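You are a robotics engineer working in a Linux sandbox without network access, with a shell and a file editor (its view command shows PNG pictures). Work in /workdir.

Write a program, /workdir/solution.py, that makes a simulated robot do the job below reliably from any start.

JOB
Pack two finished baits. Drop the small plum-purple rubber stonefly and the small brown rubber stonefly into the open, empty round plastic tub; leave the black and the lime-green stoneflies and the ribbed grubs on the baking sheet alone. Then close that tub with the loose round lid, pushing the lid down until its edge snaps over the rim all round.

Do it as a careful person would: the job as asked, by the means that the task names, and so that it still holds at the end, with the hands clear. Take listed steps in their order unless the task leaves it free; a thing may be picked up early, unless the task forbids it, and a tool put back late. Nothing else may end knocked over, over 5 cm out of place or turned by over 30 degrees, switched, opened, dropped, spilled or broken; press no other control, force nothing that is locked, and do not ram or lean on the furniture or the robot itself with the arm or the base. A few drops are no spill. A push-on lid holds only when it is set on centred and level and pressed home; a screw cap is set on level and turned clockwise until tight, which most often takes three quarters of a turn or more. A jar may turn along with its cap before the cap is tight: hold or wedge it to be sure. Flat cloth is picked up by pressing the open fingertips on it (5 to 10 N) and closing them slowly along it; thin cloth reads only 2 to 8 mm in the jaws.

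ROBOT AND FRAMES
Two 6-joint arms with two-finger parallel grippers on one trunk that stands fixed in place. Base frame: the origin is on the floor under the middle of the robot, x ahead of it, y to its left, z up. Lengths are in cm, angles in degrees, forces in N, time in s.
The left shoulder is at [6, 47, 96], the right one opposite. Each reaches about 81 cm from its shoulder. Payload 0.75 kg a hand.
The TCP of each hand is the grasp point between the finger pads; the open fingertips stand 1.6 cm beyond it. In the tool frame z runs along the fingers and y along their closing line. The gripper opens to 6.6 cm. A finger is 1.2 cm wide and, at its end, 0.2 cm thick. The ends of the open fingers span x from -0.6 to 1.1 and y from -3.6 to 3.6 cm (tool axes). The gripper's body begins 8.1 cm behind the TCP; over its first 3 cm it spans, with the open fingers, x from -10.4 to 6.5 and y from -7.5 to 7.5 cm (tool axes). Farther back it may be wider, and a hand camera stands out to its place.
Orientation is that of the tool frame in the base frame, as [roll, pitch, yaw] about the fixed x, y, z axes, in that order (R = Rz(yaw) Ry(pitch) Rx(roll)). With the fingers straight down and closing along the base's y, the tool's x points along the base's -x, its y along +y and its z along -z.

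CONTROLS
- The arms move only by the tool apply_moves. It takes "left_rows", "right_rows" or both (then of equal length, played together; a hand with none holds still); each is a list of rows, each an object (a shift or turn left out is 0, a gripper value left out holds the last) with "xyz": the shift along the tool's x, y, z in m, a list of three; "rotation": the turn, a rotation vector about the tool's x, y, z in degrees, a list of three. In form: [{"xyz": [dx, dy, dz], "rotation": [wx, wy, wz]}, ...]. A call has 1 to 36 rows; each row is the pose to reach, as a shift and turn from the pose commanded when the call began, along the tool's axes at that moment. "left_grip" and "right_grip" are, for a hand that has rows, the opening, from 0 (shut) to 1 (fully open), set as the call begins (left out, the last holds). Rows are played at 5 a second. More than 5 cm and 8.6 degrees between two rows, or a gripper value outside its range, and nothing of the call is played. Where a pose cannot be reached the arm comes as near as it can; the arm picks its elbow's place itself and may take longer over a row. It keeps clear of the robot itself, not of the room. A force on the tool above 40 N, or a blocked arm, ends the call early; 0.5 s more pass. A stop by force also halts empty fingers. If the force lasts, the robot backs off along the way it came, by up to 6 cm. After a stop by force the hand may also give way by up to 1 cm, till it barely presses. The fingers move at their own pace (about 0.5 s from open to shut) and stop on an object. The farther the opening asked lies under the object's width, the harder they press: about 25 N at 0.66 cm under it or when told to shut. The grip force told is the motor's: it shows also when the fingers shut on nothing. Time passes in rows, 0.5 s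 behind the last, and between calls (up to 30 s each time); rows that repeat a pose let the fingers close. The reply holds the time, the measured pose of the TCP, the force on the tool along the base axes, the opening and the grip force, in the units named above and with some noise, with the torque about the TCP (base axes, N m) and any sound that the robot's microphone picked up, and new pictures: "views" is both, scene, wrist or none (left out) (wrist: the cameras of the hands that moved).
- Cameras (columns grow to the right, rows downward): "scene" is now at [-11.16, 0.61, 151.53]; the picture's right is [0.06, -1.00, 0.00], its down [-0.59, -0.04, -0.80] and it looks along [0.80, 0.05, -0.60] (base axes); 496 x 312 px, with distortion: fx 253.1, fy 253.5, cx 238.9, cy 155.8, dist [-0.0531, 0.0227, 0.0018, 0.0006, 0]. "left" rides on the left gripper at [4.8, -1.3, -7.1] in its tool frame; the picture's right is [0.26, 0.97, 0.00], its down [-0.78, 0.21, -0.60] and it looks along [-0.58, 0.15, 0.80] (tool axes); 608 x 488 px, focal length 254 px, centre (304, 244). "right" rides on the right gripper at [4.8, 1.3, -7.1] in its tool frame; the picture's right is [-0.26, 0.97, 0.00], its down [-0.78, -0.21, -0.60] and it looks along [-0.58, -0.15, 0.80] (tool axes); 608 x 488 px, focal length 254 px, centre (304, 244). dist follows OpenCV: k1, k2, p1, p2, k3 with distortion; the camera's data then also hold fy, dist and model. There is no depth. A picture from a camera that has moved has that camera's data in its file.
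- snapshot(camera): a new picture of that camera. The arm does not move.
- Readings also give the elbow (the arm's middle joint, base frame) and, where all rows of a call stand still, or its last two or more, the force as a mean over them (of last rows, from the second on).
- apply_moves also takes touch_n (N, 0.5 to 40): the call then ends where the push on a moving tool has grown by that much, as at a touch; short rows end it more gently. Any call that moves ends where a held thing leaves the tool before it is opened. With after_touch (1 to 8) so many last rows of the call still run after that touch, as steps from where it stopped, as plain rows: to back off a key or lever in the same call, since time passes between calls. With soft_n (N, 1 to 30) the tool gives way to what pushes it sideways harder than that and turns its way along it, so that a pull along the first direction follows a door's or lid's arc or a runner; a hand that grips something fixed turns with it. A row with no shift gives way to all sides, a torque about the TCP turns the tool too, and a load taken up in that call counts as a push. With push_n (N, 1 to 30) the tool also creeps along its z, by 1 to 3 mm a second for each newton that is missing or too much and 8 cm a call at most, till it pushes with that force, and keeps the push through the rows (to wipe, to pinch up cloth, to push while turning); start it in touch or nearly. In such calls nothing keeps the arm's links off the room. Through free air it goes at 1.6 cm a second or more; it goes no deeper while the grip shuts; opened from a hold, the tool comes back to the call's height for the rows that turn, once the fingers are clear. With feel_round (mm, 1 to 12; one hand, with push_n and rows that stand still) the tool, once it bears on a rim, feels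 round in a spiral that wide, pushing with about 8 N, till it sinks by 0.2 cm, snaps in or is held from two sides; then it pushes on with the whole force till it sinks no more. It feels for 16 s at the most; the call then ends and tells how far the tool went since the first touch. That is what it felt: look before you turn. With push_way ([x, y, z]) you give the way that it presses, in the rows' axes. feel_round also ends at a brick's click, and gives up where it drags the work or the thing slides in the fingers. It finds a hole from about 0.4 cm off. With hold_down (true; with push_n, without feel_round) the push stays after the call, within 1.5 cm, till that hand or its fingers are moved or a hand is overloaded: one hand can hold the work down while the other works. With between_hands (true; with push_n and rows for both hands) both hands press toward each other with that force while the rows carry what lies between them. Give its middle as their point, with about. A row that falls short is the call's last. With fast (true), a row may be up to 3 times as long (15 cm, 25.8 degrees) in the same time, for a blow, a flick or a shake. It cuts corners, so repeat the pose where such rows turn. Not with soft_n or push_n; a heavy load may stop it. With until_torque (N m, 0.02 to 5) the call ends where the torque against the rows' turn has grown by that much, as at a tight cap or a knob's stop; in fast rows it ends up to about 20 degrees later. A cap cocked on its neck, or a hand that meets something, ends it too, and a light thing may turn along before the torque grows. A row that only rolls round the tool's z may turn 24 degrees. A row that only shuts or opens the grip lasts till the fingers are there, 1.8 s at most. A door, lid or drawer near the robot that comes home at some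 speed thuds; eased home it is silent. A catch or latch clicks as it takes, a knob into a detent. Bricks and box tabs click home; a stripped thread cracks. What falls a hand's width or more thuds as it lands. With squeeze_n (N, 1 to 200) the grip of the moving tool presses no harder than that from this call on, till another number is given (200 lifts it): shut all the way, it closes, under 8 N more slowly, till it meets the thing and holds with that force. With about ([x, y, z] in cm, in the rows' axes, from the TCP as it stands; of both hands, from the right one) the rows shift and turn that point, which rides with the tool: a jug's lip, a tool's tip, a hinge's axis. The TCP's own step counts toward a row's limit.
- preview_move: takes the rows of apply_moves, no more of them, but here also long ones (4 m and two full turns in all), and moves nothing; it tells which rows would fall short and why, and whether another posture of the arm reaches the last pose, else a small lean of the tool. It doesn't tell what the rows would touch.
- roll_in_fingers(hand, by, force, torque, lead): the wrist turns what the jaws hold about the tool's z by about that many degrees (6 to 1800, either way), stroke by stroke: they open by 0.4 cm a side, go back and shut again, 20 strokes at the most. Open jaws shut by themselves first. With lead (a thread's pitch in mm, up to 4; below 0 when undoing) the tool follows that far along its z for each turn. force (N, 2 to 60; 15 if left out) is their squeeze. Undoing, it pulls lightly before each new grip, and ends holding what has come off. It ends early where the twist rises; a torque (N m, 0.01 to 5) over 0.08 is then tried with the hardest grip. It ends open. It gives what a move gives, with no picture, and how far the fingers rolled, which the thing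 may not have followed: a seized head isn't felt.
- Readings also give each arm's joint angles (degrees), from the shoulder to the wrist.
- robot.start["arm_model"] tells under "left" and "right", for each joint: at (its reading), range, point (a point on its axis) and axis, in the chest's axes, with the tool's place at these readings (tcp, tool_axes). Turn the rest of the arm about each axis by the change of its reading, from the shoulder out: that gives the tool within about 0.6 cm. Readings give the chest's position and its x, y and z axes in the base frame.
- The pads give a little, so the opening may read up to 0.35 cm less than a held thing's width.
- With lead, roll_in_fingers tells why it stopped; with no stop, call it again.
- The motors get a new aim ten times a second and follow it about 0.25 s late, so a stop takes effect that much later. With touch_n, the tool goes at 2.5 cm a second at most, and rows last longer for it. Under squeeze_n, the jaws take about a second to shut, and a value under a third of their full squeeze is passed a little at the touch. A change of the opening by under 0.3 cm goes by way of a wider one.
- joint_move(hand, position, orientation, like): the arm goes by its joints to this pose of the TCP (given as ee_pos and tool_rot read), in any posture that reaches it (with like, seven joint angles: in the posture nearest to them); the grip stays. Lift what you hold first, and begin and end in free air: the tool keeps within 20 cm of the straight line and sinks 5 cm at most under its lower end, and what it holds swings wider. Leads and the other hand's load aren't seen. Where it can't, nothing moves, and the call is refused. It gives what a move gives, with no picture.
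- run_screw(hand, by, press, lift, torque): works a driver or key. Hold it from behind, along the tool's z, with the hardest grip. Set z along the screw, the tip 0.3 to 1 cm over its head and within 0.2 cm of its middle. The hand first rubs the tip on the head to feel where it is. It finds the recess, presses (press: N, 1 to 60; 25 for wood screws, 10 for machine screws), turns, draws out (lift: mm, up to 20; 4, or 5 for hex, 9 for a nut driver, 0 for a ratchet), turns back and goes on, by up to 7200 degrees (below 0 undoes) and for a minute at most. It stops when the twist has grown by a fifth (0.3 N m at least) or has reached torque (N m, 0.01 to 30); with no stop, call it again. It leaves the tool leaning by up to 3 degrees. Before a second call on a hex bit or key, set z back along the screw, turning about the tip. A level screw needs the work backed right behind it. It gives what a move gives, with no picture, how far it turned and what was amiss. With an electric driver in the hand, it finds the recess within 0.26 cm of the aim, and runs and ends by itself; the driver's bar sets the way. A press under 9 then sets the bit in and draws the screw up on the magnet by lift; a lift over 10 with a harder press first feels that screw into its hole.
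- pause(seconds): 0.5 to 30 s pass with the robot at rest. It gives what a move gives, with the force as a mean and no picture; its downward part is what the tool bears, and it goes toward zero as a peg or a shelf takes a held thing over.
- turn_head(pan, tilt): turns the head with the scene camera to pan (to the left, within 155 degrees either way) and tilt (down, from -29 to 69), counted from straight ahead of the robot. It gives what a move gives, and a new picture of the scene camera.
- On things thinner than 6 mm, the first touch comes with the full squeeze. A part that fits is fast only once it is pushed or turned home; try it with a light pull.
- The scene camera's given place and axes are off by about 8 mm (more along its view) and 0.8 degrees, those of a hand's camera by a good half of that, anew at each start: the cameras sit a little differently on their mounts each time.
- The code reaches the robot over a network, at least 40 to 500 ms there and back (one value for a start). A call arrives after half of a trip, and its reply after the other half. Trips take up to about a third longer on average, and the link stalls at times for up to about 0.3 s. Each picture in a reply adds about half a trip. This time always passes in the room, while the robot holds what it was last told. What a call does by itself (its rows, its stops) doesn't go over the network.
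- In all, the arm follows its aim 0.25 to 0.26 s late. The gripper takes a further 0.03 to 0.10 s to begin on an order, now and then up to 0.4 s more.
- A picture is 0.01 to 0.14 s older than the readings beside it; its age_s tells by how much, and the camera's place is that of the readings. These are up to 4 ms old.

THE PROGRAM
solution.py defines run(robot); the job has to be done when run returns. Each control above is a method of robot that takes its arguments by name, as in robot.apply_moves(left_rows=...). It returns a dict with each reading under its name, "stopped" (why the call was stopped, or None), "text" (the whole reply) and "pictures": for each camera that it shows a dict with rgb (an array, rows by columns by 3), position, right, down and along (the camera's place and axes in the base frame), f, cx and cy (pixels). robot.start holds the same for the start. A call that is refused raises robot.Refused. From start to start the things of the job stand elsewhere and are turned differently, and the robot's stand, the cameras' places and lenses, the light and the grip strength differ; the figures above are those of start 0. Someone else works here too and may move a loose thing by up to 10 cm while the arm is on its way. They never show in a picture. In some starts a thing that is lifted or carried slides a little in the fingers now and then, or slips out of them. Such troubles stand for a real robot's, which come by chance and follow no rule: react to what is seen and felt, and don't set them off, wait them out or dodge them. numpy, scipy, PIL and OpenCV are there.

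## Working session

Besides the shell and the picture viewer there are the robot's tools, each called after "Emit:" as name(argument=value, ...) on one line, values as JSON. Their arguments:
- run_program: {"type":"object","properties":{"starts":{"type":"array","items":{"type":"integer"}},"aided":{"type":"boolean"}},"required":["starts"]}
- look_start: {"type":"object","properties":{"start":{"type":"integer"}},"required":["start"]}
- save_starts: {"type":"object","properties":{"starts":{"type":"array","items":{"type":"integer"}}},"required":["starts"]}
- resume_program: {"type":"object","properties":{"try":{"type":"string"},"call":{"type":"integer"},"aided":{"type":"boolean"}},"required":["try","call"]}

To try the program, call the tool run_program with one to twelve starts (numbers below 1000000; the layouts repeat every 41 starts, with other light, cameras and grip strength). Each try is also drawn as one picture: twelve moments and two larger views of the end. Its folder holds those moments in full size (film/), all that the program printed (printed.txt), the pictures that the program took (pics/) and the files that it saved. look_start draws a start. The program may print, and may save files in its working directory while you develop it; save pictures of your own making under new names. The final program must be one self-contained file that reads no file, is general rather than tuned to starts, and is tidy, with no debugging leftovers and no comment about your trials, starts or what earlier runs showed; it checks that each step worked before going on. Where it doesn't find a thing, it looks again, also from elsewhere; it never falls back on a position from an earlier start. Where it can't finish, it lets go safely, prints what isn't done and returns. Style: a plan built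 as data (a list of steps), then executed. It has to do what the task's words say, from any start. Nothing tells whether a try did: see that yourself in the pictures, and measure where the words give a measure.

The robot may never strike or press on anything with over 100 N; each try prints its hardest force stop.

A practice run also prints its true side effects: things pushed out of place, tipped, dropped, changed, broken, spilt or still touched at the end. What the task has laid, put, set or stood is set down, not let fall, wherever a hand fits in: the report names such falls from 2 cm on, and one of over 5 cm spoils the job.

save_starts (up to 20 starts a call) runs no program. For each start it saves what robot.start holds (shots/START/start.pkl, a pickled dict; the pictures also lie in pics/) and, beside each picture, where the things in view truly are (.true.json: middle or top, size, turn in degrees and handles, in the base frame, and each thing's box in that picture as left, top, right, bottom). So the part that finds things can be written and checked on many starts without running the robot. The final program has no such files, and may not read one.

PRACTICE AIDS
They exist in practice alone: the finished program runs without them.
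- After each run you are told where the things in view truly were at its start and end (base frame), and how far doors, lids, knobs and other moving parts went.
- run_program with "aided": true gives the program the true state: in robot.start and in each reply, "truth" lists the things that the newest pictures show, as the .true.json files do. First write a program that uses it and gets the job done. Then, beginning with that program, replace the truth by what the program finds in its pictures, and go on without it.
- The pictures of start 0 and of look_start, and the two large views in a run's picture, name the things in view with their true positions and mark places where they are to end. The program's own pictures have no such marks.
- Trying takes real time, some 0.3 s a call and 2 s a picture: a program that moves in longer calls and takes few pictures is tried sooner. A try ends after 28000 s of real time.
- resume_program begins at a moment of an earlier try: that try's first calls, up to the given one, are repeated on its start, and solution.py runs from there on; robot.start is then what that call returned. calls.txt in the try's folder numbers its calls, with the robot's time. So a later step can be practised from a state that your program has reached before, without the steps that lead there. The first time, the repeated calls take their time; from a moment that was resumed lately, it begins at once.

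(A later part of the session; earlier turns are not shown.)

```bash
cd /workdir; cat src/c_arm.py; cat src/z_debug.py
```

```text
# ---------------------------------------------------------------- arms

Pose = namedtuple("Pose", "tip axes")


def forward(side, q):
    """The pose of the fingertips at the joint angles `q`."""
    swivel = about_z(q[0])
    forearm = swivel @ about_y(q[1] + q[2])
    wrist = (SHOULDER[side] + UPPER_ARM * (swivel @ about_y(q[1] + ELBOW_OFFSET))[:, 2]
             + FOREARM * forearm[:, 2])
    axes = forearm @ about_z(q[3]) @ about_y(q[4]) @ about_z(q[5])
    return Pose(wrist + axes @ (HAND + TIP), axes)


def inverse(side, pose, bend):
    """Joint angles for `pose`, with the wrist bent to the side `bend` (1 or -1)."""
    wrist = pose.tip - pose.axes @ (HAND + TIP) - SHOULDER[side]
    cosine = (wrist @ wrist - UPPER_ARM ** 2 - FOREARM ** 2) / (2 * UPPER_ARM * FOREARM)
    elbow = np.arccos(np.clip(cosine, -1, 1))
    upper = np.degrees(np.arctan2(np.hypot(wrist[0], wrist[1]), wrist[2]) - np.arctan2(
        FOREARM * np.sin(elbow), UPPER_ARM + FOREARM * np.cos(elbow)))
    swivel, elbow = bearing(wrist), np.degrees(elbow)
    rest = (about_z(swivel) @ about_y(upper + elbow)).T @ pose.axes
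    return np.array([swivel, upper - ELBOW_OFFSET, elbow + ELBOW_OFFSET,
                     bearing(bend * rest[:, 2]),
                     bend * np.degrees(np.arccos(np.clip(rest[2, 2], -1, 1))),
                     bearing(bend * rest[2] * [-1, 1, 0])])


def trails(side, q):
    """How far each joint trails its command at `q`, when it rises and when it falls."""
    heights = np.array([backed(forward(side, q + change), 16).tip[2]
                        for change in np.eye(7, 6, -1)])
    return TRAIL + TRAIL_BY_LEVER * np.degrees(heights[0] - heights[1:])


def joint_room(side, poses, bend):
    """Degrees that the poses leave to the nearest joint limit or to a straight wrist."""
    q = np.array([inverse(side, pose, bend) for pose in poses])
    if len(q) > 1 and abs(np.diff(q, axis=0)).max() > 150:
        return -1.0
    return min((q - JOINT_LOW).min(), (JOINT_HIGH - q).min(), abs(q[:, 4]).min() - 5)


def between(a, b, step=3.0, angle=6.0):
    """Poses on the straight way from `a` to `b`, at most `step` and `angle` apart."""
    rotation = turn_vector(b.axes @ a.axes.T)
    count = int(max(np.linalg.norm(b.tip - a.tip) / step, np.linalg.norm(rotation) / angle)) + 1
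    return [Pose(a.tip + (b.tip - a.tip) * t, turn(rotation * t) @ a.axes)
            for t in np.arange(1, count + 1) / count]


def shifted(pose, shift):
    return Pose(pose.tip + shift, pose.axes)


def backed(pose, distance):
    return shifted(pose, -distance * pose.axes[:, 2])


def touching(place, axes, opening=0.0):
    """The pose in which the lowest part of the fingers' ends is at `place`."""
    return Pose(place + axes @ [0.75 * axes[2, 0], opening / 2 * np.tanh(8 * axes[2, 1]), 0], axes)


def raised(side, pose):
    """The pose at travel height, drawn in toward the shoulder as far as reach needs."""
    pose = Pose(at_height(pose.tip, max(pose.tip[2], TRAVEL_HEIGHT)), pose.axes)
    wrist = pose.tip - pose.axes @ (HAND + TIP) - SHOULDER[side]
    excess = np.linalg.norm(flat(wrist)) - np.sqrt(EASY_REACH ** 2 - wrist[2] ** 2)
    return shifted(pose, -max(excess, 0) * unit(flat(wrist)))


def finger_points(side, opening, backs):
    """Corners of a finger's sections at `backs` cm behind its end, in the tool frame."""
    return np.array([[x + flare * back, side * (opening / 2 + out * (0.2 + FLARE[1] * back)),
                      TIP[2] - back]
                     for back in backs for x, flare in zip(TIP_X, FLARE[::2]) for out in (0, 1)])


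def hand_points(opening):
    """Points on the fingers and on the parts behind them, measured from the tip."""
    fingers = [finger_points(side, opening, np.arange(0, 9.1, 0.75)) for side in (-1, 1)]
    body = grid(np.linspace(-10.4, 6.5, 9), np.linspace(-7.5, 7.5, 8), [-8.1])
    camera = grid([3.2, 6.5], span(3.4, 1.7), [0.0])
    camera[:, 2] = -7.1 + 0.75 * (camera[:, 0] - 4.8)
    return np.vstack(fingers) - TIP, np.vstack([body, camera]) - TIP


def placed(points, pose):
    return pose.tip + points @ pose.axes.T


def tub_room(points, foot, inside=False):
    """The least gap between the points and the tub's wall, seen from outside or inside."""
    radius, height = flat_distance(points, foot), points[:, 2] - foot[2]
    gap = radius - np.interp(height, (0, TUB_HEIGHT), (TUB_FLOOR_RADIUS, TUB_RADIUS))
    gap = -gap if inside else gap
    over = np.hypot(gap if inside else np.maximum(gap, 0), height - TUB_HEIGHT)
    return np.where(height > TUB_HEIGHT, over, gap).min()


class Link:
    """The robot with its newest readings and all that its microphone has heard."""

    def __init__(self, robot):
        self.robot, self.reply, self.heard = robot, robot.start, ""

    def call(self, control, **arguments):
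        try:
            reply = getattr(self.robot, control)(**arguments)
        except self.robot.Refused as refusal:
            raise Refusal(f"{control} was refused: {refusal}") from refusal
        self.reply = {**self.reply, **reply}
        self.heard += "".join(line for line in reply["text"].splitlines() if "heard" in line)
        return self.reply


class Arm:
    """One arm. Its soft joints trail their commands, so it aims ahead by that much."""

    def __init__(self, link, side):
        self.link, self.side, self.bend = link, side, 1
        self.command = None  # the commanded pose, while it is known
        self.mount, self.mount_contrast = np.zeros(3), 0.0
        self.parked, self.stops = False, 0
        self.eye = self.tool_view(link.reply["pictures"][side])  # to plan looks with
        for finger in (-1, 1):
            self.eye.hide(finger_points(finger, JAW, (0.0, 7.0)))

    def reading(self, name):
        return self.link.reply[f"{self.side}_{name}"]

    @property
    def pose(self):
        axes = Rotation.from_euler("xyz", self.reading("tool_rot"), degrees=True).as_matrix()
        return Pose(self.reading("ee_pos") + axes @ TIP, axes)

    @property
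    def opening(self):
        return self.reading("opening")

    def joints(self, pose):
        return inverse(self.side, pose, self.bend)

    def swing(self, pose, bend):
        """Goes to `pose` by the joints, which also makes the commanded pose known."""
        like = inverse(self.side, pose, bend) * JOINT_SIGNS[self.side]
        self.command = None
        reply = self.link.call(
            "joint_move", hand=self.side, position=(pose.tip - pose.axes @ TIP).tolist(),
            orientation=Rotation.from_matrix(pose.axes).as_euler("xyz", degrees=True).tolist(),
            like=np.insert(like, 2, 0.0).tolist())
        self.bend = 1 if self.reading("joint angles")[5] > 0 else -1
        if reply["stopped"]:
            raise Trouble(f"the {self.side} arm was stopped: {reply['stopped']}")
        self.command = pose

    def swing_over(self, goal, bend):
        """Swings to `goal` at travel height: at once or, if that is refused, in stages."""
        self.rise()
        start, goal = self.joints(self.pose), raised(self.side, goal)
        try:
            self.swing(goal, bend)
        except Refusal:
            for q in np.linspace(start, inverse(self.side, goal, bend), 5)[1:]:
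                if abs(q[4]) > 5:
                    self.swing(raised(self.side, forward(self.side, q)), np.sign(q[4]))

    def play(self, commands, **options):
        """Plays the commanded poses as rows."""
        commands = [pose for a, b in zip([self.command] + commands, commands)
                    for pose in between(a, b, 4.0, 8.0)]
        for first in range(0, len(commands), 36):
            start, part = self.command, commands[first:first + 36]
            origin = start.tip - start.axes @ TIP
            rows = [{"xyz": ((pose.tip - pose.axes @ TIP - origin) @ start.axes / 100).tolist(),
                     "rotation": turn_vector(start.axes.T @ pose.axes).tolist()} for pose in part]
            reply = self.link.call("apply_moves", **{f"{self.side}_rows": rows}, **options)
            self.command = self.pose if reply["stopped"] else part[-1]
            if reply["stopped"]:
                self.stops += 1
                raise Trouble(f"the {self.side} arm was stopped: {reply['stopped']}")

    def commands_along(self, poses):
        """The commands that lead through `poses`; the first takes up the joints' slack."""
        last = self.joints(self.pose)
        trail, commands = last - self.joints(self.command), []
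        beyond = np.clip(trail - trails(self.side, last), [[-0.7], [0]], [[0], [0.7]])
        for pose in poses:
            q = self.joints(pose)
            change = np.where(abs(q - last) > 0.08, q - last, 0)
            trail = np.select([change > 0, change < 0], list(trails(self.side, q) + beyond), trail)
            if not commands:
                commands.append(forward(self.side, last - trail))
            commands.append(forward(self.side, q - trail))
            last = last + change
        return commands

    def follow(self, goals, step=2.5, **options):
        """Goes in straight lines through the `goals`, by `step` cm a row."""
        poses = [pose for a, b in zip([self.pose, *goals], goals) for pose in between(a, b, step)]
        if joint_room(self.side, poses, self.bend) < 0:
            raise Trouble(f"the {self.side} arm can't reach there")
        commands = self.commands_along(poses)
        self.play(commands + commands[-1:] * 2, **options)

    def go(self, goal, step=2.5):
        self.follow([goal], step)

    def settle(self, goal, tolerance=0.2, step=2.5):
        """Goes to `goal` and corrects till the readings agree."""
        for _ in range(4):
            self.go(goal, step)
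            if np.linalg.norm(self.pose.tip - goal.tip) < tolerance:
                break

    def rise(self):
        """Goes up to travel height, or as near to it as the arm can."""
        self.play(between(self.command, raised(self.side, self.command), 2.5))

    def travel(self, goal, bend=1):
        """Goes to a pose that lies clear above the things on the bench."""
        self.parked = False
        if self.command is None:
            self.swing(self.pose, self.bend)
        if bend != self.bend or joint_room(self.side, between(self.pose, goal), bend) < 5:
            self.swing_over(goal, bend)
        self.go(goal)

    def park(self):
        if not self.parked:
            self.travel(Pose(SHOULDER[self.side] + PARK, pointing(0, 0)))
            self.parked = True

    def grip(self, opening, squeeze=200):
        self.play([self.command] * 2, squeeze_n=squeeze, **{f"{self.side}_grip": opening / JAW})

    def press(self, force, seconds, goal=None):
        """Presses down with `force`, standing still or sliding to `goal`."""
        commands = self.commands_along(between(self.pose, goal, 0.6)) if goal else [self.command]
        self.play(commands + commands[-1:] * int(5 * seconds), push_n=force,
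                  push_way=(-UP @ self.command.axes).tolist())

    def ease_off(self):
        """Takes most of a press's load off the fingertips, but leaves them in touch."""
        rise = np.clip((self.reading("force")[2] - LIGHT_TOUCH) / STIFFNESS, 0, 0.7)
        self.play([shifted(self.command, rise * UP)] * 2)

    def lift_off(self, height):
        """Rises from a press, after which the commanded height is not known."""
        goal = self.pose.tip[2] + height
        for _ in range(6):
            missing = goal - self.pose.tip[2]
            if missing < 0.4:
                break
            self.play(between(self.command, shifted(self.command, missing * UP), 1.0))
        self.swing(self.pose, self.bend)

    def withdraw(self, distance):
        """Backs off along the fingers, after which the commanded pose is known again."""
        self.command = self.command or self.pose
        self.play(between(self.command, backed(self.command, distance), 1.0))
        self.swing(self.pose, self.bend)

    def tool_view(self, picture):
        """A picture of the hand's camera, placed in the tool frame."""
        tip, axes = self.pose
        position = (picture["position"] - tip) @ axes + TIP
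        return View(picture, position, axes.T @ camera_axes(picture))

    def in_sight(self, pose, points):
        """The share of the points that the camera would see past the open fingers at `pose`."""
        return self.eye.sees(self.eye.project((points - pose.tip) @ pose.axes + TIP)).mean()

    def look(self):
        """A picture of the hand's camera, with its mount corrected and the fingers masked."""
        picture = self.link.call("snapshot", camera=self.side)["pictures"][self.side]
        if self.opening > JAW - 0.2 and self.mount_contrast < 0.7:
            mount, contrast = mount_offset(self.tool_view(picture), self.opening)
            if contrast > self.mount_contrast:
                self.mount, self.mount_contrast = mount, contrast
        view = View(picture, picture["position"] + self.pose.axes @ self.mount)
        for finger in (-1, 1):
            view.hide(placed(finger_points(finger, self.opening, (0.0, 7.0)) - TIP, self.pose))
        return view
# ---------------------------------------------------------------- DEBUG TAIL
import pickle, traceback, time as _time
np.set_printoptions(precision=2, suppress=True, linewidth=220)
_LOG = open('log.txt', 'w'); _REC = []; _S = dict(n=0, truth={}, step='', job=None)
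def log(*a): print(*a, file=_LOG, flush=True)
def _truth(reply):
    T = {}
    for t in reply.get('truth') or []:
        n = t['name']
        if n in ('plum stonefly', 'brown stonefly'): T[n[:-9]] = t
        elif n in ('tub lid', 'bait tub'):
            if t.get('yaw') == _S.get('fixed_yaw', 999): continue
            T.setdefault(n[-3:] + '_all', []).append(t)
    return T
def _tstr(reply):
    out = []
    for t in reply.get('truth') or []:
        n = t['name']
        if n in ('plum stonefly', 'brown stonefly'): out.append('%s%s y%d' % (n[:2], t['centre'], t.get('yaw', 0)))
        elif n in ('tub lid', 'bait tub'):
            z = t['centre'][2]
            if (n == 'bait tub' and z == 97.4 or n == 'tub lid' and z == 99.9) and not t.get('tilt'): continue
            out.append('%s%s t%s' % (n[-3:], t['centre'], t.get('tilt')))
    return ' '.join(out)
_call = Link.call
def call(self, control, **a):
    r = _call(self, control, **a); _S['n'] += 1
    side = a.get('hand') or ('left' if 'left_rows' in a else 'right' if 'right_rows' in a else a.get('camera'))
    extra = [l for l in r['text'].split('\n') if l.startswith(('heard', 'stopped')) or 'short' in l]
    if control in ('snapshot', 'turn_head'): log('#%d' % _S['n'], control, side, _tstr(r))
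    elif side in SHOULDER:
        arm = [x for x in _S['job'].arms if x.side == side][0]
        o = {k: v for k, v in a.items() if k in ('push_n',) or k.endswith('_grip')}
        log('#%d' % _S['n'], 't%.0f' % r['time'], side[0], 'jm' if control == 'joint_move' else 'r%d' % len(a[side + '_rows']), o or '', 'tip', arm.pose.tip, 'op', r[side + '_opening'], 'F%.0f' % r[side + '_grasp_force'], r[side + '_force'], 'q', arm.joints(arm.pose).round(), *extra)
    return r
Link.call = call
_go = Arm.go
def go(self, goal, *a, **k):
    _go(self, goal, *a, **k); log('     err', self.pose.tip - goal.tip, turn_vector(self.pose.axes @ goal.axes.T).round(1))
Arm.go = go
_look = Arm.look
def look(self):
    v = _look(self); _keep('look', v, (), {}); return v
Arm.look = look
def _png(view):
    if 'png' not in view.__dict__: view.png = cv2.imencode('.png', view.lens['rgb'])[1]
    return view.png
def _keep(name, view, a, k, out=None):
    job = _S['job']
    _REC.append(dict(f=name, n=_S['n'], step=_S['step'], side=job.hand.side, pose=tuple(job.hand.pose), opening=job.hand.opening, mount=job.hand.mount,
                     lens={x: y for x, y in view.lens.items() if x != 'rgb'}, position=view.position, axes=view.axes, 
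                     png=_png(view), hidden=cv2.imencode('.png', view.hidden)[1], args=[tuple(x) if isinstance(x, tuple) else x for x in a], kw=k, out=tuple(out) if isinstance(out, tuple) else None, truth=job.link.reply.get('truth')))
def _wrap(name, show):
    f = globals()[name]
    def g(*a, **k):
        t = _time.process_time(); r = f(*a, **k)
        view = a[0]; job = _S['job']
        log('   ', name, show(r), '%.1fs' % (_time.process_time() - t))
        if name != 'mount_offset': _keep(name, view, a[1:], k, r)
        return r
    globals()[name] = g
_wrap('find_flies', lambda r: ['%s %s y%.0f s%.2f' % (f.kind, f.place[:2].round(1), f.yaw, f.score) for f in r if f.place[0] > 28])
_wrap('find_flies_in_tub', lambda r: {k: str(p.round(1)) for k, p in r.items()})
_wrap('find_round', lambda r: r and 'ok')
_wrap('fit_round', lambda r: '%s axis %s sup %.2f' % (r.foot, np.degrees(r.axis[:2]).round(1), r.support))
_wrap('find_front_edge', lambda r: r and '%s %.1f' % (r.point, bearing(r.inward)))
_wrap('mount_offset', lambda r: r)
for _n in globals().get('_MORE', ()): _wrap(_n, lambda r: r)
_init = Job.__init__
def init(self, robot): _init(self, robot); _S['job'] = self
Job.__init__ = init
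_sight = Job.sight_lid
def sight(self): _sight(self); log('    SLOPE', np.degrees(self.slope[:2]).round(1), 'stray', self.stray[:2].round(1))
Job.sight_lid = sight
PLAN = [s._replace(action=sight) if s.action is _sight else s for s in PLAN]
def _step(step):
    def action(job, *a):
        _S['step'] = step.name; log('==', step.name)
        try: step.action(job, *a)
        except Trouble as e: log('!! TROUBLE', e); raise
    return step._replace(action=action)
PLAN = [_step(s) for s in PLAN]
_run = run
def run(robot):
    try: _run(robot)
    except Exception: log(traceback.format_exc()); print(traceback.format_exc()[-600:])
    finally: pickle.dump(_REC, open('rec.pkl', 'wb'))
```

```bash
cd /workdir; cat src/b_vision.py
```

```text
# ---------------------------------------------------------------- pictures

Round = namedtuple("Round", "foot axis support")  # support: share of the outline seen
Fly = namedtuple("Fly", "kind place yaw score inland")  # inland: a shift clear of an edge
Edge = namedtuple("Edge", "point inward")


def standing(foot):
    return Round(foot, UP, 1.0)


def sample(image, uv):
    return map_coordinates(image, [uv[..., 1], uv[..., 0]], order=1, mode="nearest")


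def ramp(x, low, high):
    return np.clip((x - low) / (high - low), 0, 1)


def disc(diameter):
    size = int(diameter) // 2 * 2 + 1
    return cv2.getStructuringElement(cv2.MORPH_ELLIPSE, (size, size))


class View:
    """A picture with its camera; `hidden` marks the pixels that the hand covers."""

    def __init__(self, picture, position=None, axes=None):
        self.lens = picture
        self.position = np.array(picture["position"] if position is None else position, float)
        self.axes = camera_axes(picture) if axes is None else axes
        self.rgb = picture["rgb"].astype(np.float32)
        self.smooth = cv2.GaussianBlur(self.rgb, (0, 0), 0.8)
        red, blue = self.smooth[..., 0], self.smooth[..., 2]
        self.warmth = (red - blue) / (red + blue + 20)
        self.value = self.smooth.max(2)
        self.blue = blue
        wood = (self.warmth > 0.13) & (self.value > 120)
        self.wood_warmth = np.median(self.warmth[wood]) if wood.any() else 0.3
        self.wood_value = np.percentile(self.value[wood], 70) if wood.any() else 220.0
        self.wood = ramp(self.warmth / self.wood_warmth, 0.35, 0.65) * ramp(
            self.value / self.wood_value, 0.25, 0.4)
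        self.hidden = np.zeros(self.value.shape, np.uint8)

    def project(self, points):
        """Pixels of the points; those behind the camera land far outside the picture."""
        local = (np.asarray(points, float) - self.position) @ self.axes
        depth = np.maximum(local[..., 2], 0.05)
        x, y = local[..., 0] / depth, local[..., 1] / depth
        if self.lens.get("dist") is not None:
            k1, k2, p1, p2, k3 = self.lens["dist"]
            r2 = np.minimum(x * x + y * y, 3.0)
            gain = 1 + r2 * (k1 + r2 * (k2 + r2 * k3))
            x, y = (x * gain + 2 * p1 * x * y + p2 * (r2 + 2 * x * x),
                    y * gain + p1 * (r2 + 2 * y * y) + 2 * p2 * x * y)
        return np.stack([self.lens["cx"] + self.lens["f"] * x,
                         self.lens["cy"] + self.lens.get("fy", self.lens["f"]) * y], -1)

    def sees(self, uv):
        rows, columns = self.value.shape
        inside = ((uv > 2) & (uv < [columns - 3, rows - 3])).all(-1)
        return inside & (sample(self.hidden.astype(np.float32), uv) < 0.01)

    def hide(self, points):
        """Marks the convex hull of the points as covered."""
        uv = np.clip(self.project(points), -5000, 5000).astype(np.int32)
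        mask = cv2.fillConvexPoly(np.zeros_like(self.hidden), cv2.convexHull(uv), 1)
        self.hidden |= cv2.dilate(mask, disc(7))

    def level_by(self, thing):
        """Turns the camera about the foot of `thing` so that this stands upright."""
        rotation = tilt_to(thing.axis).T
        self.position = thing.foot + rotation @ (self.position - thing.foot)
        self.axes = rotation @ self.axes


def camera_axes(picture):
    return np.column_stack([picture["right"], picture["down"], picture["along"]])


def finger_corners(side, opening, back):
    """A finger's outline: from `back` cm behind its end, round the end, and back."""
    near = np.array([TIP_X[0], side * opening / 2, TIP[2]])
    far = np.array([TIP_X[1], side * opening / 2, TIP[2]])
    return np.array([near + back * np.array([FLARE[0], side * FLARE[1], -1]), near,
                     far, far + back * np.array([FLARE[2], 0, -1])])


def mount_offset(view, opening):
    """How far a hand camera truly sits from its given place, judged by the fingers' edges.

    `view` is in the tool frame. Returns the offset and the contrast that it explains.
    """
    points, ahead = [], []
    for side in (-1, 1):
        corners = finger_corners(side, opening, 1.5)[::side]
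        for (a, b), t in product(zip(corners, corners[1:]), np.linspace(0.1, 0.9, 8)):
            points.append(a + (b - a) * t)
            ahead.append(a + (b - a) * (t + 0.01))
    shade = np.log(view.rgb.max(2) + 15)
    best = np.zeros(3)
    for half, step, gap in ((1.6, 0.2, 4.0), (0.3, 0.06, 1.5), (0.08, 0.02, 1.0)):
        offsets = best + grid(*[span(half, step)] * 3)
        uv = view.project(np.array(points) - offsets[:, None])
        along = view.project(np.array(ahead) - offsets[:, None]) - uv
        out = unit(along[..., ::-1]) * [-gap, gap]
        blurred = gaussian_filter(shade, gap / 2)
        contrast = np.tanh((sample(blurred, uv + out) - sample(blurred, uv - out)) / 0.9).mean(1)
        best = offsets[contrast.argmax()]
    return best, contrast.max()


def spot_round(view, shape, feet):
    """The foot among `feet` at which `shape` best stands out from bare wood, and its score."""
    directions = circles(((1, 0),), 20)[:, :2]
    uv = view.project(feet[:, None] + circles(shape[0][:1] + shape[-1][-1:], 24))
    outline = np.take_along_axis(uv, (uv @ directions.T).argmax(1)[..., None], 1)
    middle = outline.mean(1, keepdims=True)

    def ring(scale):
        pixels = middle + scale * (outline - middle)
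        return pixels, view.sees(pixels)

    def mean(image, scale):
        pixels, seen = ring(scale)
        return (sample(image, pixels) * seen).sum(1) / (seen.sum(1) + 1.5)

    plastic = (1 - view.wood) * ramp(view.value / view.wood_value, 0.18, 0.3)
    if shape is TUB:
        colour = plastic * ramp(view.blue / view.wood_value, 0.95, 0.75) * ramp(
            view.warmth / view.wood_warmth, 0.25, -0.05)
    else:
        colour = plastic * ramp(view.blue / view.wood_value, 0.5, 0.8)
    score = (mean(colour, 0.87) * (mean(plastic, 0.6) + mean(plastic, 0.3)) / 2
             * (mean(view.wood, 1.17) + mean(view.wood, 1.35)) / 2)
    return feet[score.argmax()], score.max()


def hull_samples(view, body):
    """Points of `body` at even angles of sight round its outline, with the normals there."""
    uv = np.clip(view.project(body), -3000, 3000).astype(np.float32)
    order = cv2.convexHull(uv, returnPoints=False)[:, 0]
    order = np.r_[order, order[0]]
    angles = np.linalg.norm(np.diff(unit(body[order] - view.position), axis=0), axis=1)
    way = np.r_[0, np.cumsum(angles)]
    steps = (np.arange(160) + 0.5) / 160 * way[-1]
    k = np.searchsorted(way, steps) - 1
    share = ((steps - way[k]) / angles[k])[:, None]
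    return (body[order[k]] * (1 - share) + body[order[k + 1]] * share,
            unit(np.diff(uv[order], axis=0)[k, ::-1] * [1, -1]))


def contours(view, shape, foot, axis):
    """Points on the outline of `shape` and on its parts' near upper edges, with their normals."""
    def sampled(rings):
        return hull_samples(view, foot + circles(rings, 90) @ tilt_to(axis).T)

    hulls = [sampled(part) for part in shape]
    points, normals = (np.vstack(column) for column in zip(*hulls))
    beyond = view.project(points) + 0.3 * normals
    outer = np.all([(beyond @ n.T - (view.project(p) * n).sum(1)).max(1) > 0 for p, n in hulls], 0)
    edges = [(points[outer], normals[outer])]
    for part in shape:
        points, normals = (column[::2] for column in sampled(part[-1:]))
        near = ((points - foot - part[-1][1] * axis) * (view.position - points)).sum(1) > 0
        edges.append((points[near], normals[near]))
    return (np.vstack(column) for column in zip(*edges))


def edge_profiles(view, uv, normals, steps):
    """At `steps` pixels along each normal: the change of colour, and how like an outline it is."""
    lines = uv[:, None] + steps[:, None] * normals[:, None]
    inner, outer = lines - normals[:, None], lines + normals[:, None]
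    change = np.linalg.norm([sample(plane, outer) - sample(plane, inner)
                             for plane in view.smooth.transpose(2, 0, 1)], axis=0)
    inner, outer = 3 * inner - 2 * lines, 3 * outer - 2 * lines
    return change, (np.tanh(change / 35) * view.sees(inner) * view.sees(outer)
                    * (1 - 0.8 * sample(view.wood, inner)) * (0.7 + 0.3 * sample(view.wood, outer)))


def doubt(sideways, height, tilt):
    """The five ways in which a standing thing may be off: rows of a shift and a turn."""
    return np.eye(5, 6) * [sideways, sideways, height, tilt, tilt, 0]


def fit_round(view, shape, guess, doubts, pivot=None):
    """Fits the pose of `shape` to its outline: first by a narrowing search, then finely.

    The rows of `doubts` tell how far the `guess` may be off; their turns are about `pivot`.
    """
    pivot, random = guess.foot if pivot is None else pivot, np.random.default_rng(0)
    offset, spread, support = np.zeros(5), np.eye(5), 0.0  # in units of the doubts

    def moved(offset):
        shift, rotation = offset @ doubts[:, :3], turn(offset @ doubts[:, 3:])
        return pivot + shift + rotation @ (guess.foot - pivot), rotation @ guess.axis

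    for searching in [True] * 7 + [False] * 4:
        points, normals = contours(view, shape, *moved(offset))
        uv = view.project(points)
        motions = [row[:3] + np.radians(np.cross(row[3:], points - pivot)) for row in doubts]
        slopes = np.column_stack([((view.project(points + 0.01 * motion) - uv) * normals).sum(1)
                                  for motion in motions]) * 100
        rows = np.arange(len(uv))
        if searching:
            trials = random.multivariate_normal(np.zeros(5), spread, 2000)
            shifts = np.clip(trials @ slopes.T, -40, 40)
            reach = np.ceil(abs(shifts).max())
            likeness = edge_profiles(view, uv, normals, span(reach, 0.5))[1]
            likeness = gaussian_filter1d(likeness, 0.5 + 0.5 * shifts.std(), axis=1)
            score = likeness[rows, np.round(2 * (shifts + reach)).astype(int)].mean(1)
            best = trials[np.argsort(score - 0.003 * ((offset + trials) ** 2).sum(1))[-60:]]
            offset, spread = offset + best.mean(0), 1.5 * np.cov(best.T)
        else:
            steps = span(2.5, 0.1)
            change, likeness = edge_profiles(view, uv, normals, steps)
            crest = (change > np.roll(change, 1, 1)) & (change >= np.roll(change, -1, 1))
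            likeness = likeness * crest * (abs(steps) < 2.45)
            peak = (likeness / (1 + (steps / 2) ** 2)).argmax(1)
            gaps, found = steps[peak], likeness[rows, peak]
            weighted = slopes.T * found / (1 + (gaps / 0.7) ** 2) / 2
            offset += np.linalg.solve(weighted @ slopes + np.eye(5), weighted @ gaps - offset)
            support = np.mean((found > 0.25) & (abs(gaps) < 1.0))
    return Round(*moved(offset), support)


def find_round(view, shape, near, radius, height_doubt, tilt_doubt):
    """The lid or the tub within `radius` of the foot point `near`, or None."""
    offsets = grid(span(radius, 1.0), span(radius, 1.0), [0.0])
    feet, best = near + offsets[flat_distance(offsets, 0 * UP) <= radius], Round(near, UP, 0.0)
    for rise in height_doubt * np.array([0, 1.5, -1.5, 3, -3]):
        foot, score = spot_round(view, shape, feet + rise * UP)
        if score > 0.15:
            found = fit_round(view, shape, standing(foot), doubt(0.8, height_doubt, tilt_doubt))
            best = found if found.support > best.support + 0.05 else best
        if best.support > CLEAR:
            break
    return best if best.support > 0.3 else None


def fit_held_lid(view, guess, hand):
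    """The lid in the fingers of the `hand`, where it may have drooped or swung aside."""
    sideways, across, along = hand.axes.T
    doubts = np.zeros((5, 6))
    doubts[:3, :3] = 0.25 * sideways, 0.08 * across, 0.15 * along
    doubts[3:, 3:] = 5 * sideways, along
    ahead = unit(along - (along @ guess.axis) * guess.axis)
    pivot = guess.foot - LID_RADIUS * ahead + LID_HEIGHT / 2 * guess.axis
    return fit_round(view, LID, guess, doubts, pivot)


def edge_strengths(view, shade, near, yaw, distances):
    """The share of each line across `yaw`, at `distances` before `near`, on which lit wood ends."""
    uv = view.project(near - distances[:, None, None] * heading(yaw)
                      + span(24, 1.0)[:, None] * heading(yaw + 90))
    light, seen = sample(shade, uv), view.sees(uv)
    seen = seen[:-8] & seen[8:]
    lit = sample(view.wood, uv) * (sample(view.value, uv) > 0.65 * view.wood_value)
    drop = np.tanh((light[:-8] - light[8:]) / 0.13) * lit[:-8] * seen
    return np.pad(np.convolve(drop.sum(1) / (seen.sum(1) + 10), np.ones(7) / 7, "same"), 4)


def find_front_edge(view, near, yaws, farthest):
    """The line on the robot's side of `near` at which the bench top ends, or None.

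    It is the nearest of the clear lines: farther ones belong to the drawers and the legs.
    """
    shade = np.log(cv2.GaussianBlur(view.rgb, (0, 0), 0.6) + 10) @ [0.4, 0.5, 0.1]
    distances = np.arange(-1, farthest, 0.1)
    strengths = np.array([edge_strengths(view, shade, near, yaw, distances) for yaw in yaws])
    if strengths.max() < 0.2:
        return None
    strengths *= distances < distances[(strengths.max(0) > 0.6 * strengths.max()).argmax()] + 4
    row, column = np.unravel_index(strengths.argmax(), strengths.shape)
    return Edge(near - distances[column] * heading(yaws[row]), heading(yaws[row]))


def top_view(view, middle, half, scale):
    """The level square round `middle` as if seen from above: places, log colours, wood, seen."""
    axis = span(half, 1 / scale)
    places = (middle + grid(axis, axis, [0.0])).reshape(len(axis), -1, 3)
    uv = np.clip(view.project(places), -10, 2000).astype(np.float32)
    colours, wood = (cv2.remap(image.astype(np.float32), uv, None, cv2.INTER_LINEAR)
                     for image in (view.rgb, view.wood))
    return places, np.log(cv2.GaussianBlur(colours, (0, 0), scale / 10) + 5), wood, view.sees(uv)


def match_oval(image, yaw, scale):
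    """How like a fly's oval along `yaw` the image is at each place, and how strongly so."""
    axis = np.arange(-int(2.4 * scale), int(2.4 * scale) + 1) / scale
    along, across = (grid(axis, axis) @ about_z(yaw)[:2, :2]).T.reshape(2, len(axis), -1)
    window = ramp(np.hypot(along / 2.4, across / 1.5), 1.0, 0.8)
    window /= window.sum()
    oval = ramp(np.hypot(along / 1.5, across / 0.55), 1.3, 0.6)
    oval -= (window * oval).sum()
    oval_spread, joint = (window * oval ** 2).sum(), cv2.filter2D(image, -1, window * oval)
    spread = cv2.filter2D(image ** 2, -1, window) - cv2.filter2D(image, -1, window) ** 2
    return joint / np.sqrt((abs(spread) + 1e-3) * oval_spread), joint / oval_spread


def closed(image, diameter):
    """The image with its dark spots filled in, where they are narrower than `diameter`."""
    return cv2.morphologyEx(image, cv2.MORPH_CLOSE, disc(diameter))


def find_flies(view, middle, half, least=0.6, lit=0.6):
    """The stoneflies within `half` of `middle`: dark, grainy ovals amid bare wood.

    That wood must be `lit` like the bench's top; its legs, rails and shelf are darker.
    """
    scale, yaws = min(10, 150 / half), np.arange(0, 180, 10)
    places, top, wood, seen = top_view(view, middle + 0.4 * UP, half + 2, scale)
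    light, bench = top[..., :2].mean(2) * seen, closed(wood * seen, 2.6 * scale)
    dark = (closed(light, 2.6 * scale) - light) * bench * seen
    detail = dark - cv2.GaussianBlur(dark, (0, 0), scale / 5)
    likeness, depth = np.stack([match_oval(dark, yaw, scale) for yaw in yaws], 1)
    scores = likeness * ramp(depth, 0.05, 0.35)
    best, flies = scores.max(0) * (seen & (flat_distance(places, middle) < half)), []
    for row, column in np.argwhere((best > least) & (best == cv2.dilate(best, disc(3 * scale)))):
        place = at_height(places[row, column], middle[2])
        away = flat_distance(places, place)
        if seen[away < 2].mean() < 0.7:
            continue
        core, ring = seen & (away < 0.5), seen & (abs(away - 1.8) < 0.3)
        bare = ring & (wood > 0.5) & (dark < dark[core].mean() / 2)
        score = (best[row, column] * ramp(detail[seen & (away < 1)].std(), 0.005, 0.045)
                 * ramp(bare.sum() / ring.sum(), 0.45, 0.65)
                 * ramp(np.exp(np.median(top[ring, 0])) / view.wood_value, lit - 0.12, lit))
        if score > least:
            red, green, blue = np.median(top[bare], axis=0) - top[core].mean(0)
            kind = "plum" if green - (red + blue) / 2 > 0.22 * green else "brown"
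            beyond = ring & (bench < 0.5)
            overlap = 1 - np.cos(np.pi * beyond.sum() / ring.sum())
            inland = overlap * flat((place - places[beyond]).mean(0)) if beyond.any() else 0 * UP
            flies.append(Fly(kind, place, yaws[scores[:, row, column].argmax()], score, inland))
    return flies


def find_flies_in_tub(view, foot):
    """The stoneflies' offsets from the tub's `foot` by kind, by how they differ from its floor."""
    places, top, _, seen = top_view(view, foot + 0.7 * UP, TUB_RADIUS + 1, 10)
    floor = seen & (flat_distance(places, foot) < TUB_FLOOR_RADIUS + 0.3)
    if not floor.any():
        return {}
    red, green, blue = (top[floor] - np.median(top[floor], axis=0)).T
    patches = {"plum": (red - green > 0.22) & (blue > green - 0.05)}
    around = (cv2.medianBlur((top * 40).astype(np.uint8), 25) + 0.5) / 40
    red, green, blue = (top - around)[floor].T
    patches["brown"] = (green - blue > 0.13) & (green < 0.1)
    return {kind: places[floor][patch].mean(0) - foot for kind, patch in patches.items()
            if patch.sum() > 25}
```

```bash
cd /workdir; ls runs | tail -15; grep -n "TROUBLE\|==\|find_flies " runs/094_start1056*/log.txt | cut -c1-200 | head -120
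```

```text
092_start1044
092_start1045
093_start1029
094_start1054
094_start1055
094_start1056
094_start1057
094_start1058
094_start1059
094_start1060
094_start1061
094_start1062
094_start1063
094_start1064
094_start1065
1:== find the things
16:    find_flies ['brown [ 32.7 -21.1] y140 s0.79', 'brown [ 33.2 -34.7] y150 s0.81', 'brown [ 34.6 -22.2] y160 s0.67', 'brown [ 38.8 -24.3] y160 s0.73', 'plum [52.7 20.8] y30 s0.90', 'brown [59.4 13
17:== look into the tub
25:== pick up the plum stonefly
30:    find_flies ['plum [50.2 20.1] y40 s0.84', 'brown [57.3 13.1] y30 s0.85'] 0.6s
35:    find_flies ['plum [49.8 20. ] y40 s0.83'] 0.1s
40:    find_flies ['plum [50.1 20.5] y40 s0.83'] 0.1s
51:== drop the plum stonefly
73:== pick up the brown stonefly
77:    find_flies ['brown [56.8 13.4] y30 s0.82'] 0.4s
81:    find_flies ['brown [56.2 13.5] y30 s0.79'] 0.1s
86:    find_flies [] 0.1s
90:    find_flies [] 0.1s
91:!! TROUBLE the brown stonefly is no longer where it was
95:== find the things
104:    find_flies ['brown [ 32.6 -21.1] y140 s0.75', 'brown [ 33.1 -34.5] y150 s0.74', 'brown [ 38.7 -24.3] y160 s0.75', 'brown [66.2 10.6] y30 s0.46'] 0.5s
105:== look into the tub
113:== pick up the plum stonefly
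114:== drop the plum stonefly
115:== pick up the brown stonefly
119:    find_flies ['brown [63.7 11.4] y60 s0.90'] 0.5s
123:    find_flies [] 0.1s
127:    find_flies [] 0.1s
128:!! TROUBLE the brown stonefly is no longer where it was
132:== find the things
141:    find_flies ['brown [ 32.6 -21.1] y140 s0.75', 'brown [ 33.4 -34.7] y150 s0.66', 'brown [ 34.7 -22.2] y160 s0.67', 'brown [ 38.7 -24.3] y160 s0.74', 'brown [66.2 10.6] y30 s0.48'] 0.5s
142:== look into the tub
150:== pick up the plum stonefly
151:== drop the plum stonefly
152:== pick up the brown stonefly
158:    find_flies ['brown [63.6 10.9] y60 s0.89'] 0.6s
162:    find_flies ['brown [65.5  8.6] y70 s0.61'] 0.1s
164:!! TROUBLE the left arm can't reach there
168:== find the things
177:    find_flies ['brown [ 32.6 -21.1] y140 s0.75', 'brown [ 33.1 -34.5] y150 s0.72', 'brown [33.6  1.3] y0 s0.45', 'brown [ 38.7 -24.3] y160 s0.74', 'brown [66.2 10.6] y30 s0.48'] 0.4s
178:== look into the tub
186:== pick up the plum stonefly
187:== drop the plum stonefly
188:== pick up the brown stonefly
195:    find_flies ['brown [63.6 10.9] y50 s0.88'] 0.5s
199:    find_flies ['brown [61.  10.9] y50 s0.85'] 0.1s
204:    find_flies ['brown [61.7 10.9] y50 s0.84'] 0.1s
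216:    find_flies ['brown [62.7 11.1] y50 s0.87'] 0.1s
229:    find_flies ['brown [62.9 11.1] y50 s0.87'] 0.1s
233:    find_flies ['brown [62.7 11. ] y50 s0.86'] 0.1s
234:!! TROUBLE the brown stonefly is no longer where it was
238:== find the things
247:    find_flies ['brown [ 32.6 -21. ] y140 s0.78', 'brown [ 33.1 -34.6] y150 s0.76', 'brown [33.6  1.1] y0 s0.47', 'brown [ 34.4 -22.1] y160 s0.68', 'brown [ 39.  -24.5] y160 s0.75', 'brown [66.2 1
248:== look into the tub
260:== pick up the plum stonefly
261:== drop the plum stonefly
262:== pick up the brown stonefly
266:    find_flies ['brown [63.6 11.3] y60 s0.89'] 0.6s
270:    find_flies [] 0.1s
274:    find_flies [] 0.1s
275:!! TROUBLE the brown stonefly is no longer where it was
279:== find the things
288:    find_flies ['brown [ 32.5 -21. ] y140 s0.77', 'brown [ 33.1 -34.6] y150 s0.74', 'brown [33.6  1.1] y0 s0.46', 'brown [ 34.4 -22.1] y160 s0.68', 'brown [ 38.9 -24.5] y160 s0.75', 'brown [66.1 1
289:== look into the tub
296:== pick up the plum stonefly
297:== drop the plum stonefly
298:== pick up the brown stonefly
302:    find_flies ['brown [63.5 11.4] y60 s0.90'] 0.7s
306:    find_flies [] 0.1s
310:    find_flies [] 0.1s
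311:!! TROUBLE the brown stonefly is no longer where it was
```

```bash
cd /workdir; sed -n 188,236p runs/094_start1056*/log.txt | cut -c1-220; sed -n 115,130p runs/094_start1056*/log.txt | cut -c1-220; sed -n 152,166p runs/094_start1056*/log.txt | cut -c1-220
```

```text
== pick up the brown stonefly
#78 t150 r r23  tip [ 30.12 -47.05 116.08] op 6.62 F0 [3.8, 1.0, -6.2] q [  0. -18.  86.  -0. 112.  -0.]
     err [ 0.12 -0.05  0.08] [-0.2 -0.4  0.3]
#79 t155 l r22  tip [ 59.59  14.55 101.8 ] op 3.05 F0 [-14.9, 8.9, -2.3] q [-31.  24.  73.   0.  38.  -0.]
     err [ 0.07 -0.07  0.02] [-0.3 -0.2  0.1]
#80 t157 l r2 {'left_grip': 1.0} tip [ 59.61  14.52 101.84] op 6.54 F0 [-13.1, 8.0, -1.5] q [-31.  24.  72.  -0.  38.   0.]
#81 snapshot left pl[47.8, -0.8, 94.7] y-53 tub[47.6, 1.1, 97.0] t0 br[63.6, 10.1, 94.3] y39 lid[57.0, -20.0, 94.6] t0
    find_flies ['brown [63.6 10.9] y50 s0.88'] 0.5s
#82 t160 l r9  tip [ 55.8   10.96 101.89] op 6.54 F0 [-14.7, 15.9, -5.5] q [-46.  30.  63.  37.  58. -58.]
     err [0.   0.07 0.11] [-0.1 -0.   0. ]
#83 snapshot left pl[47.8, -0.8, 94.7] y-53 tub[47.6, 1.1, 97.0] t0 br[63.6, 10.1, 94.3] y39 lid[57.0, -20.0, 94.6] t0
    find_flies ['brown [61.  10.9] y50 s0.85'] 0.1s
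#84 t161 l r2 {'left_grip': 0.4545454545454546} tip [ 55.77  10.88 101.87] op 3.03 F0 [-13.7, 16.6, -4.8] q [-46.  30.  63.  37.  58. -58.]
#85 t163 l r6  tip [61.42 10.74 97.54] op 3.03 F0 [-4.5, 3.5, 1.9] q [-42.  41.  52.  35.  55. -54.]
     err [ 0.07 -0.14  0.16] [-0.6 -0.2 -0.2]
#86 snapshot left pl[47.8, -0.8, 94.7] y-53 tub[47.6, 1.1, 97.0] t0 br[63.6, 10.1, 94.3] y39 lid[57.0, -20.0, 94.6] t0
    find_flies ['brown [61.7 10.9] y50 s0.84'] 0.1s
#87 t165 l r4  tip [62.07 10.9  95.52] op 3.03 F0 [2.7, -4.0, 5.2] q [-41.  43.  53.  35.  53. -55.]
     err [ 0.02  0.02 -0.06] [-0.2  0.  -0.3]
#88 t168 l r13 {'push_n': 6} tip [62.23 10.76 93.74] op 3.02 F0 [4.3, -7.5, 14.9] q [-41.  43.  56.  38.  50. -60.]
#89 t169 l r2  tip [62.23 10.75 93.73] op 3.02 F0 [-7.4, 5.3, 9.8] q [-41.  43.  56.  38.  50. -60.]
#90 t170 l r3  tip [62.02 10.97 94.11] op 3.04 F0 [-19.3, 17.0, -2.3] q [-41.  43.  54.  36.  52. -56.]
#91 t171 l r2  tip [62.09 10.93 95.32] op 3.04 F0 [-17.3, 15.7, -3.1] q [-41.  44.  52.  35.  54. -54.]
#92 t172 l r1  tip [62.08 10.95 95.62] op 3.04 F0 [-17.1, 15.2, -4.7] q [-41.  43.  51.  35.  55. -54.]
#93 t173 l jm  tip [62.07 10.93 95.16] op 3.04 F0 [1.8, -1.3, 4.9] q [-41.  44.  51.  35.  55. -54.]
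#94 t174 l r4  tip [62.15 10.88 96.86] op 3.04 F0 [0.5, 1.0, -8.8] q [-41.  43.  49.  34.  56. -53.]
     err [ 0.1  -0.01  0.12] [0.1 0.2 0.3]
#95 snapshot left pl[47.8, -0.9, 94.7] y-53 tub[47.5, 1.0, 97.0] t0 br[63.6, 10.1, 94.3] y39 lid[57.0, -20.0, 94.6] t0
    find_flies ['brown [62.7 11.1] y50 s0.87'] 0.1s
#96 t176 l r4  tip [62.99 11.01 94.85] op 3.04 F0 [3.3, -4.3, 5.6] q [-41.  45.  50.  35.  53. -54.]
     err [-0.06 -0.08 -0.09] [-0.1  0.1 -0.2]
#97 t179 l r13 {'push_n': 6} tip [63.1  11.   93.75] op 2.97 F0 [5.6, -8.5, 13.0] q [-41.  45.  52.  37.  51. -56.]
#98 t180 l r2  tip [63.1  11.   93.75] op 2.97 F0 [2.5, -4.7, 10.5] q [-41.  45.  52.  36.  51. -56.]
#99 t181 l r2 {'left_grip': 0.14393939393939395} tip [63.05 10.72 93.68] op 0.95 F0 [5.6, -6.1, 9.1] q [-41.  45.  52.  36.  51. -56.]
#100 t183 l r2 {'left_grip': 0.4545454545454546} tip [63.19 11.11 93.78] op 2.9 F0 [-1.3, -1.1, 9.0] q [-40.  45.  52.  37.  51. -56.]
#101 t184 l r3  tip [63.07 11.12 94.58] op 2.99 F0 [-19.2, 16.8, -3.0] q [-40.  45.  50.  35.  54. -54.]
#102 t185 l r2  tip [63.07 11.18 95.46] op 2.99 F0 [-17.6, 15.4, -4.0] q [-40.  45.  48.  34.  55. -52.]
#103 t186 l jm  tip [63.02 11.16 94.93] op 2.99 F0 [-0.1, 0.5, 3.2] q [-40.  46.  48.  34.  55. -52.]
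#104 t187 l r4  tip [63.02 11.16 96.86] op 2.99 F0 [1.2, -1.0, -6.8] q [-41.  44.  47.  34.  56. -52.]
     err [-0.03  0.08  0.1 ] [ 0.1 -0.1  0. ]
#105 snapshot left pl[47.8, -0.9, 94.7] y-53 tub[47.5, 1.0, 97.0] t0 br[63.6, 10.1, 94.3] y39 lid[57.0, -20.0, 94.6] t0
    find_flies ['brown [62.9 11.1] y50 s0.87'] 0.1s
#106 t189 l r4  tip [61.07 11.28 98.67] op 2.99 F0 [21.8, -18.5, 1.1] q [-42.  40.  52.  35.  57. -53.]
     err [-0.18  0.12  0.05] [ 0.1 -0.1  0.1]
#107 snapshot left pl[47.8, -0.9, 94.7] y-53 tub[47.5, 1.0, 97.0] t0 br[63.6, 10.1, 94.3] y39 lid[57.0, -20.0, 94.6] t0
    find_flies ['brown [62.7 11. ] y50 s0.86'] 0.1s
!! TROUBLE the brown stonefly is no longer where it was
#108 t190 l r4  tip [ 58.27  11.25 101.64] op 2.99 F0 [19.3, -16.8, 2.7] q [-44.  34.  57.  36.  58. -55.]
#109 t191 l jm  tip [ 58.15  11.19 100.96] op 2.99 F0 [-9.9, 9.3, -1.5] q [-44.  34.  57.  35.  59. -55.]
== pick up the brown stonefly
#52 t89 l r11  tip [ 58.93  14.95 101.02] op 6.56 F0 [1.9, -2.1, 6.0] q [-31.  21.  82.  -0.  27.   0.]
     err [-0.04 -0.   -0.06] [-0.2  0.1  0.1]
#53 snapshot left tub[47.6, 1.1, 97.0] t0 br[63.6, 10.1, 94.3] y39 lid[57.0, -20.0, 94.6] t0
    find_flies ['brown [63.7 11.4] y60 s0.90'] 0.5s
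#54 t93 l r10  tip [ 60.97  18.66 101.81] op 6.56 F0 [-17.0, 3.3, -4.2] q [-16.  34.  56. -39.  65.  63.]
     err [-0.04 -0.03  0.03] [-0.1 -0.  -0.1]
#55 snapshot left pl[47.8, -0.8, 94.7] y-53 tub[47.6, 1.1, 97.0] t0 br[63.6, 10.1, 94.3] y39 lid[57.0, -20.0, 94.6] t0
    find_flies [] 0.1s
#56 t95 l r5  tip [ 61.62  16.86 100.23] op 6.56 F0 [-0.5, 0.5, 3.2] q [-18.  37.  54. -39.  63.  63.]
     err [ 0.05 -0.14  0.19] [-0.2 -0.4  0.2]
#57 snapshot left pl[47.8, -0.8, 94.7] y-53 tub[47.6, 1.1, 97.0] t0 br[63.6, 10.1, 94.3] y39 lid[57.0, -20.0, 94.6] t0
    find_flies [] 0.1s
!! TROUBLE the brown stonefly is no longer where it was
#58 t97 l r5  tip [ 61.21  19.29 100.9 ] op 6.56 F0 [24.8, -7.8, 2.1] q [-15.  35.  56. -39.  66.  63.]
#59 t98 l jm  tip [ 61.19  19.34 100.29] op 6.56 F0 [-11.9, 3.2, -1.8] q [-15.  36.  56. -39.  66.  63.]
== pick up the brown stonefly
#65 t118 r r23  tip [ 30.2  -47.09 115.81] op 6.62 F0 [-5.9, 1.4, -9.4] q [ -0. -17.  86.   0. 112.  -0.]
     err [ 0.2  -0.09 -0.19] [0.1 0.4 0.2]
#66 t123 l r22  tip [ 59.45  14.74 101.76] op 6.56 F0 [-15.6, 10.1, -3.9] q [-31.  24.  73.  -0.  38.   0.]
     err [-0.06  0.12 -0.02] [-0.1  0.2 -0. ]
#67 snapshot left pl[47.8, -0.8, 94.7] y-53 tub[47.6, 1.1, 97.0] t0 br[63.6, 10.1, 94.3] y39 lid[57.0, -20.0, 94.6] t0
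    find_flies ['brown [63.6 10.9] y60 s0.89'] 0.6s
#68 t126 l r10  tip [ 60.94  18.18 101.75] op 6.56 F0 [-22.5, 5.2, -6.7] q [-16.  35.  55. -39.  65.  62.]
     err [ 0.03 -0.02 -0.03] [-0.1  0.1 -0. ]
#69 snapshot left pl[47.8, -0.8, 94.7] y-53 tub[47.6, 1.1, 97.0] t0 br[63.6, 10.1, 94.3] y39 lid[57.0, -20.0, 94.6] t0
    find_flies ['brown [65.5  8.6] y70 s0.61'] 0.1s
#70 t128 l r2 {'left_grip': 0.4545454545454546} tip [ 60.95  18.18 101.76] op 3.05 F0 [-13.9, 3.5, -3.1] q [-16.  35.  55. -39.  65.  63.]
!! TROUBLE the left arm can't reach there
#71 t130 l r5  tip [ 60.51  20.66 102.69] op 3.05 F0 [24.8, -7.8, 3.0] q [-14.  33.  56. -39.  69.  63.]
#72 t130 l jm  tip [ 60.48  20.68 102.22] op 3.05 F0 [-4.5, 0.1, 1.7] q [-14.  33.  56. -39.  69.  63.]
```

```bash
cd /workdir; cat dev/rec.py | head -40; python3 dev/rec.py runs/094_start1056 2 1 83 86 95 105
```

```text
import pickle,sys,time,json,os
exec(''.join(open('/workdir/src/'+f+'.py').read()+'\n' for f in('a_head','b_vision','c_arm','d_job')))
np.set_printoptions(precision=2,suppress=True,linewidth=200)
def load(run): return pickle.load(open(run+'/rec.pkl','rb'))
def view_of(r):
    v=View(dict(r['lens'],rgb=cv2.imdecode(r['png'],1)),r['position'],r['axes']); v.hidden=cv2.imdecode(r['hidden'],0); return v
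def bgr(v): return np.ascontiguousarray(v.lens['rgb'][...,::-1])
def truth(r):
    T={}
    for t in r['truth'] or []:
        n=t['name']
        if n in('plum stonefly','brown stonefly'): T[n[:-9]]=t
        elif n in('tub lid','bait tub'):
            z=t['centre'][2]
            if (n=='bait tub' and z==97.4 or n=='tub lid' and z==99.9) and not t.get('tilt'): continue
            T[n[-3:]]=t
    return T
def montage(ims,cols,scale,out='dev/a.png'):
    ims=[cv2.resize(i,None,fx=scale,fy=scale,interpolation=cv2.INTER_AREA if scale<1 else cv2.INTER_CUBIC) for i in ims]
    H=max(i.shape[0] for i in ims); W=max(i.shape[1] for i in ims); M=np.zeros((H*((len(ims)+cols-1)//cols),W*cols,3),np.uint8)
    for k,i in enumerate(ims): M[k//cols*H:k//cols*H+i.shape[0],k%cols*W:k%cols*W+i.shape[1]]=i
    cv2.imwrite(out,M)
def label(im,t): cv2.putText(im,str(t),(5,25),0,0.8,(0,255,255),2); return im
def overlay(v,shape,f,crop=True,zoom=2,text=''):
    im=cv2.resize(bgr(v),None,fx=zoom,fy=zoom,interpolation=cv2.INTER_CUBIC)
    uv=v.project(next(contours(v,shape,f.foot,f.axis)))
    P=lambda x:np.round(((x+0.5)*zoom-0.5)*8).astype(np.int32)
    for p in P(uv): cv2.circle(im,tuple(map(int,p)),6,(0,0,255),-1,cv2.LINE_AA,3)
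    if crop:
        lo=np.maximum((uv.min(0)-15)*zoom,0).astype(int); hi=((uv.max(0)+15)*zoom).astype(int); im=im[lo[1]:hi[1],lo[0]:hi[0]].copy()
    return label(im,text)
def strip(ims,height=None,width=2000,out='dev/a.png'):
    if height: ims=[cv2.resize(i,(max(1,i.shape[1]*height//i.shape[0]),height),interpolation=cv2.INTER_AREA) for i in ims]
    H=max(i.shape[0] for i in ims); rows=[[]]
    for i in ims:
        if sum(j.shape[1] for j in rows[-1])+i.shape[1]>width: rows.append([])
        rows[-1].append(i)
    W=max(sum(j.shape[1] for j in r) for r in rows); M=np.zeros((H*len(rows),W,3),np.uint8)
    for k,r in enumerate(rows):
        x=0
```

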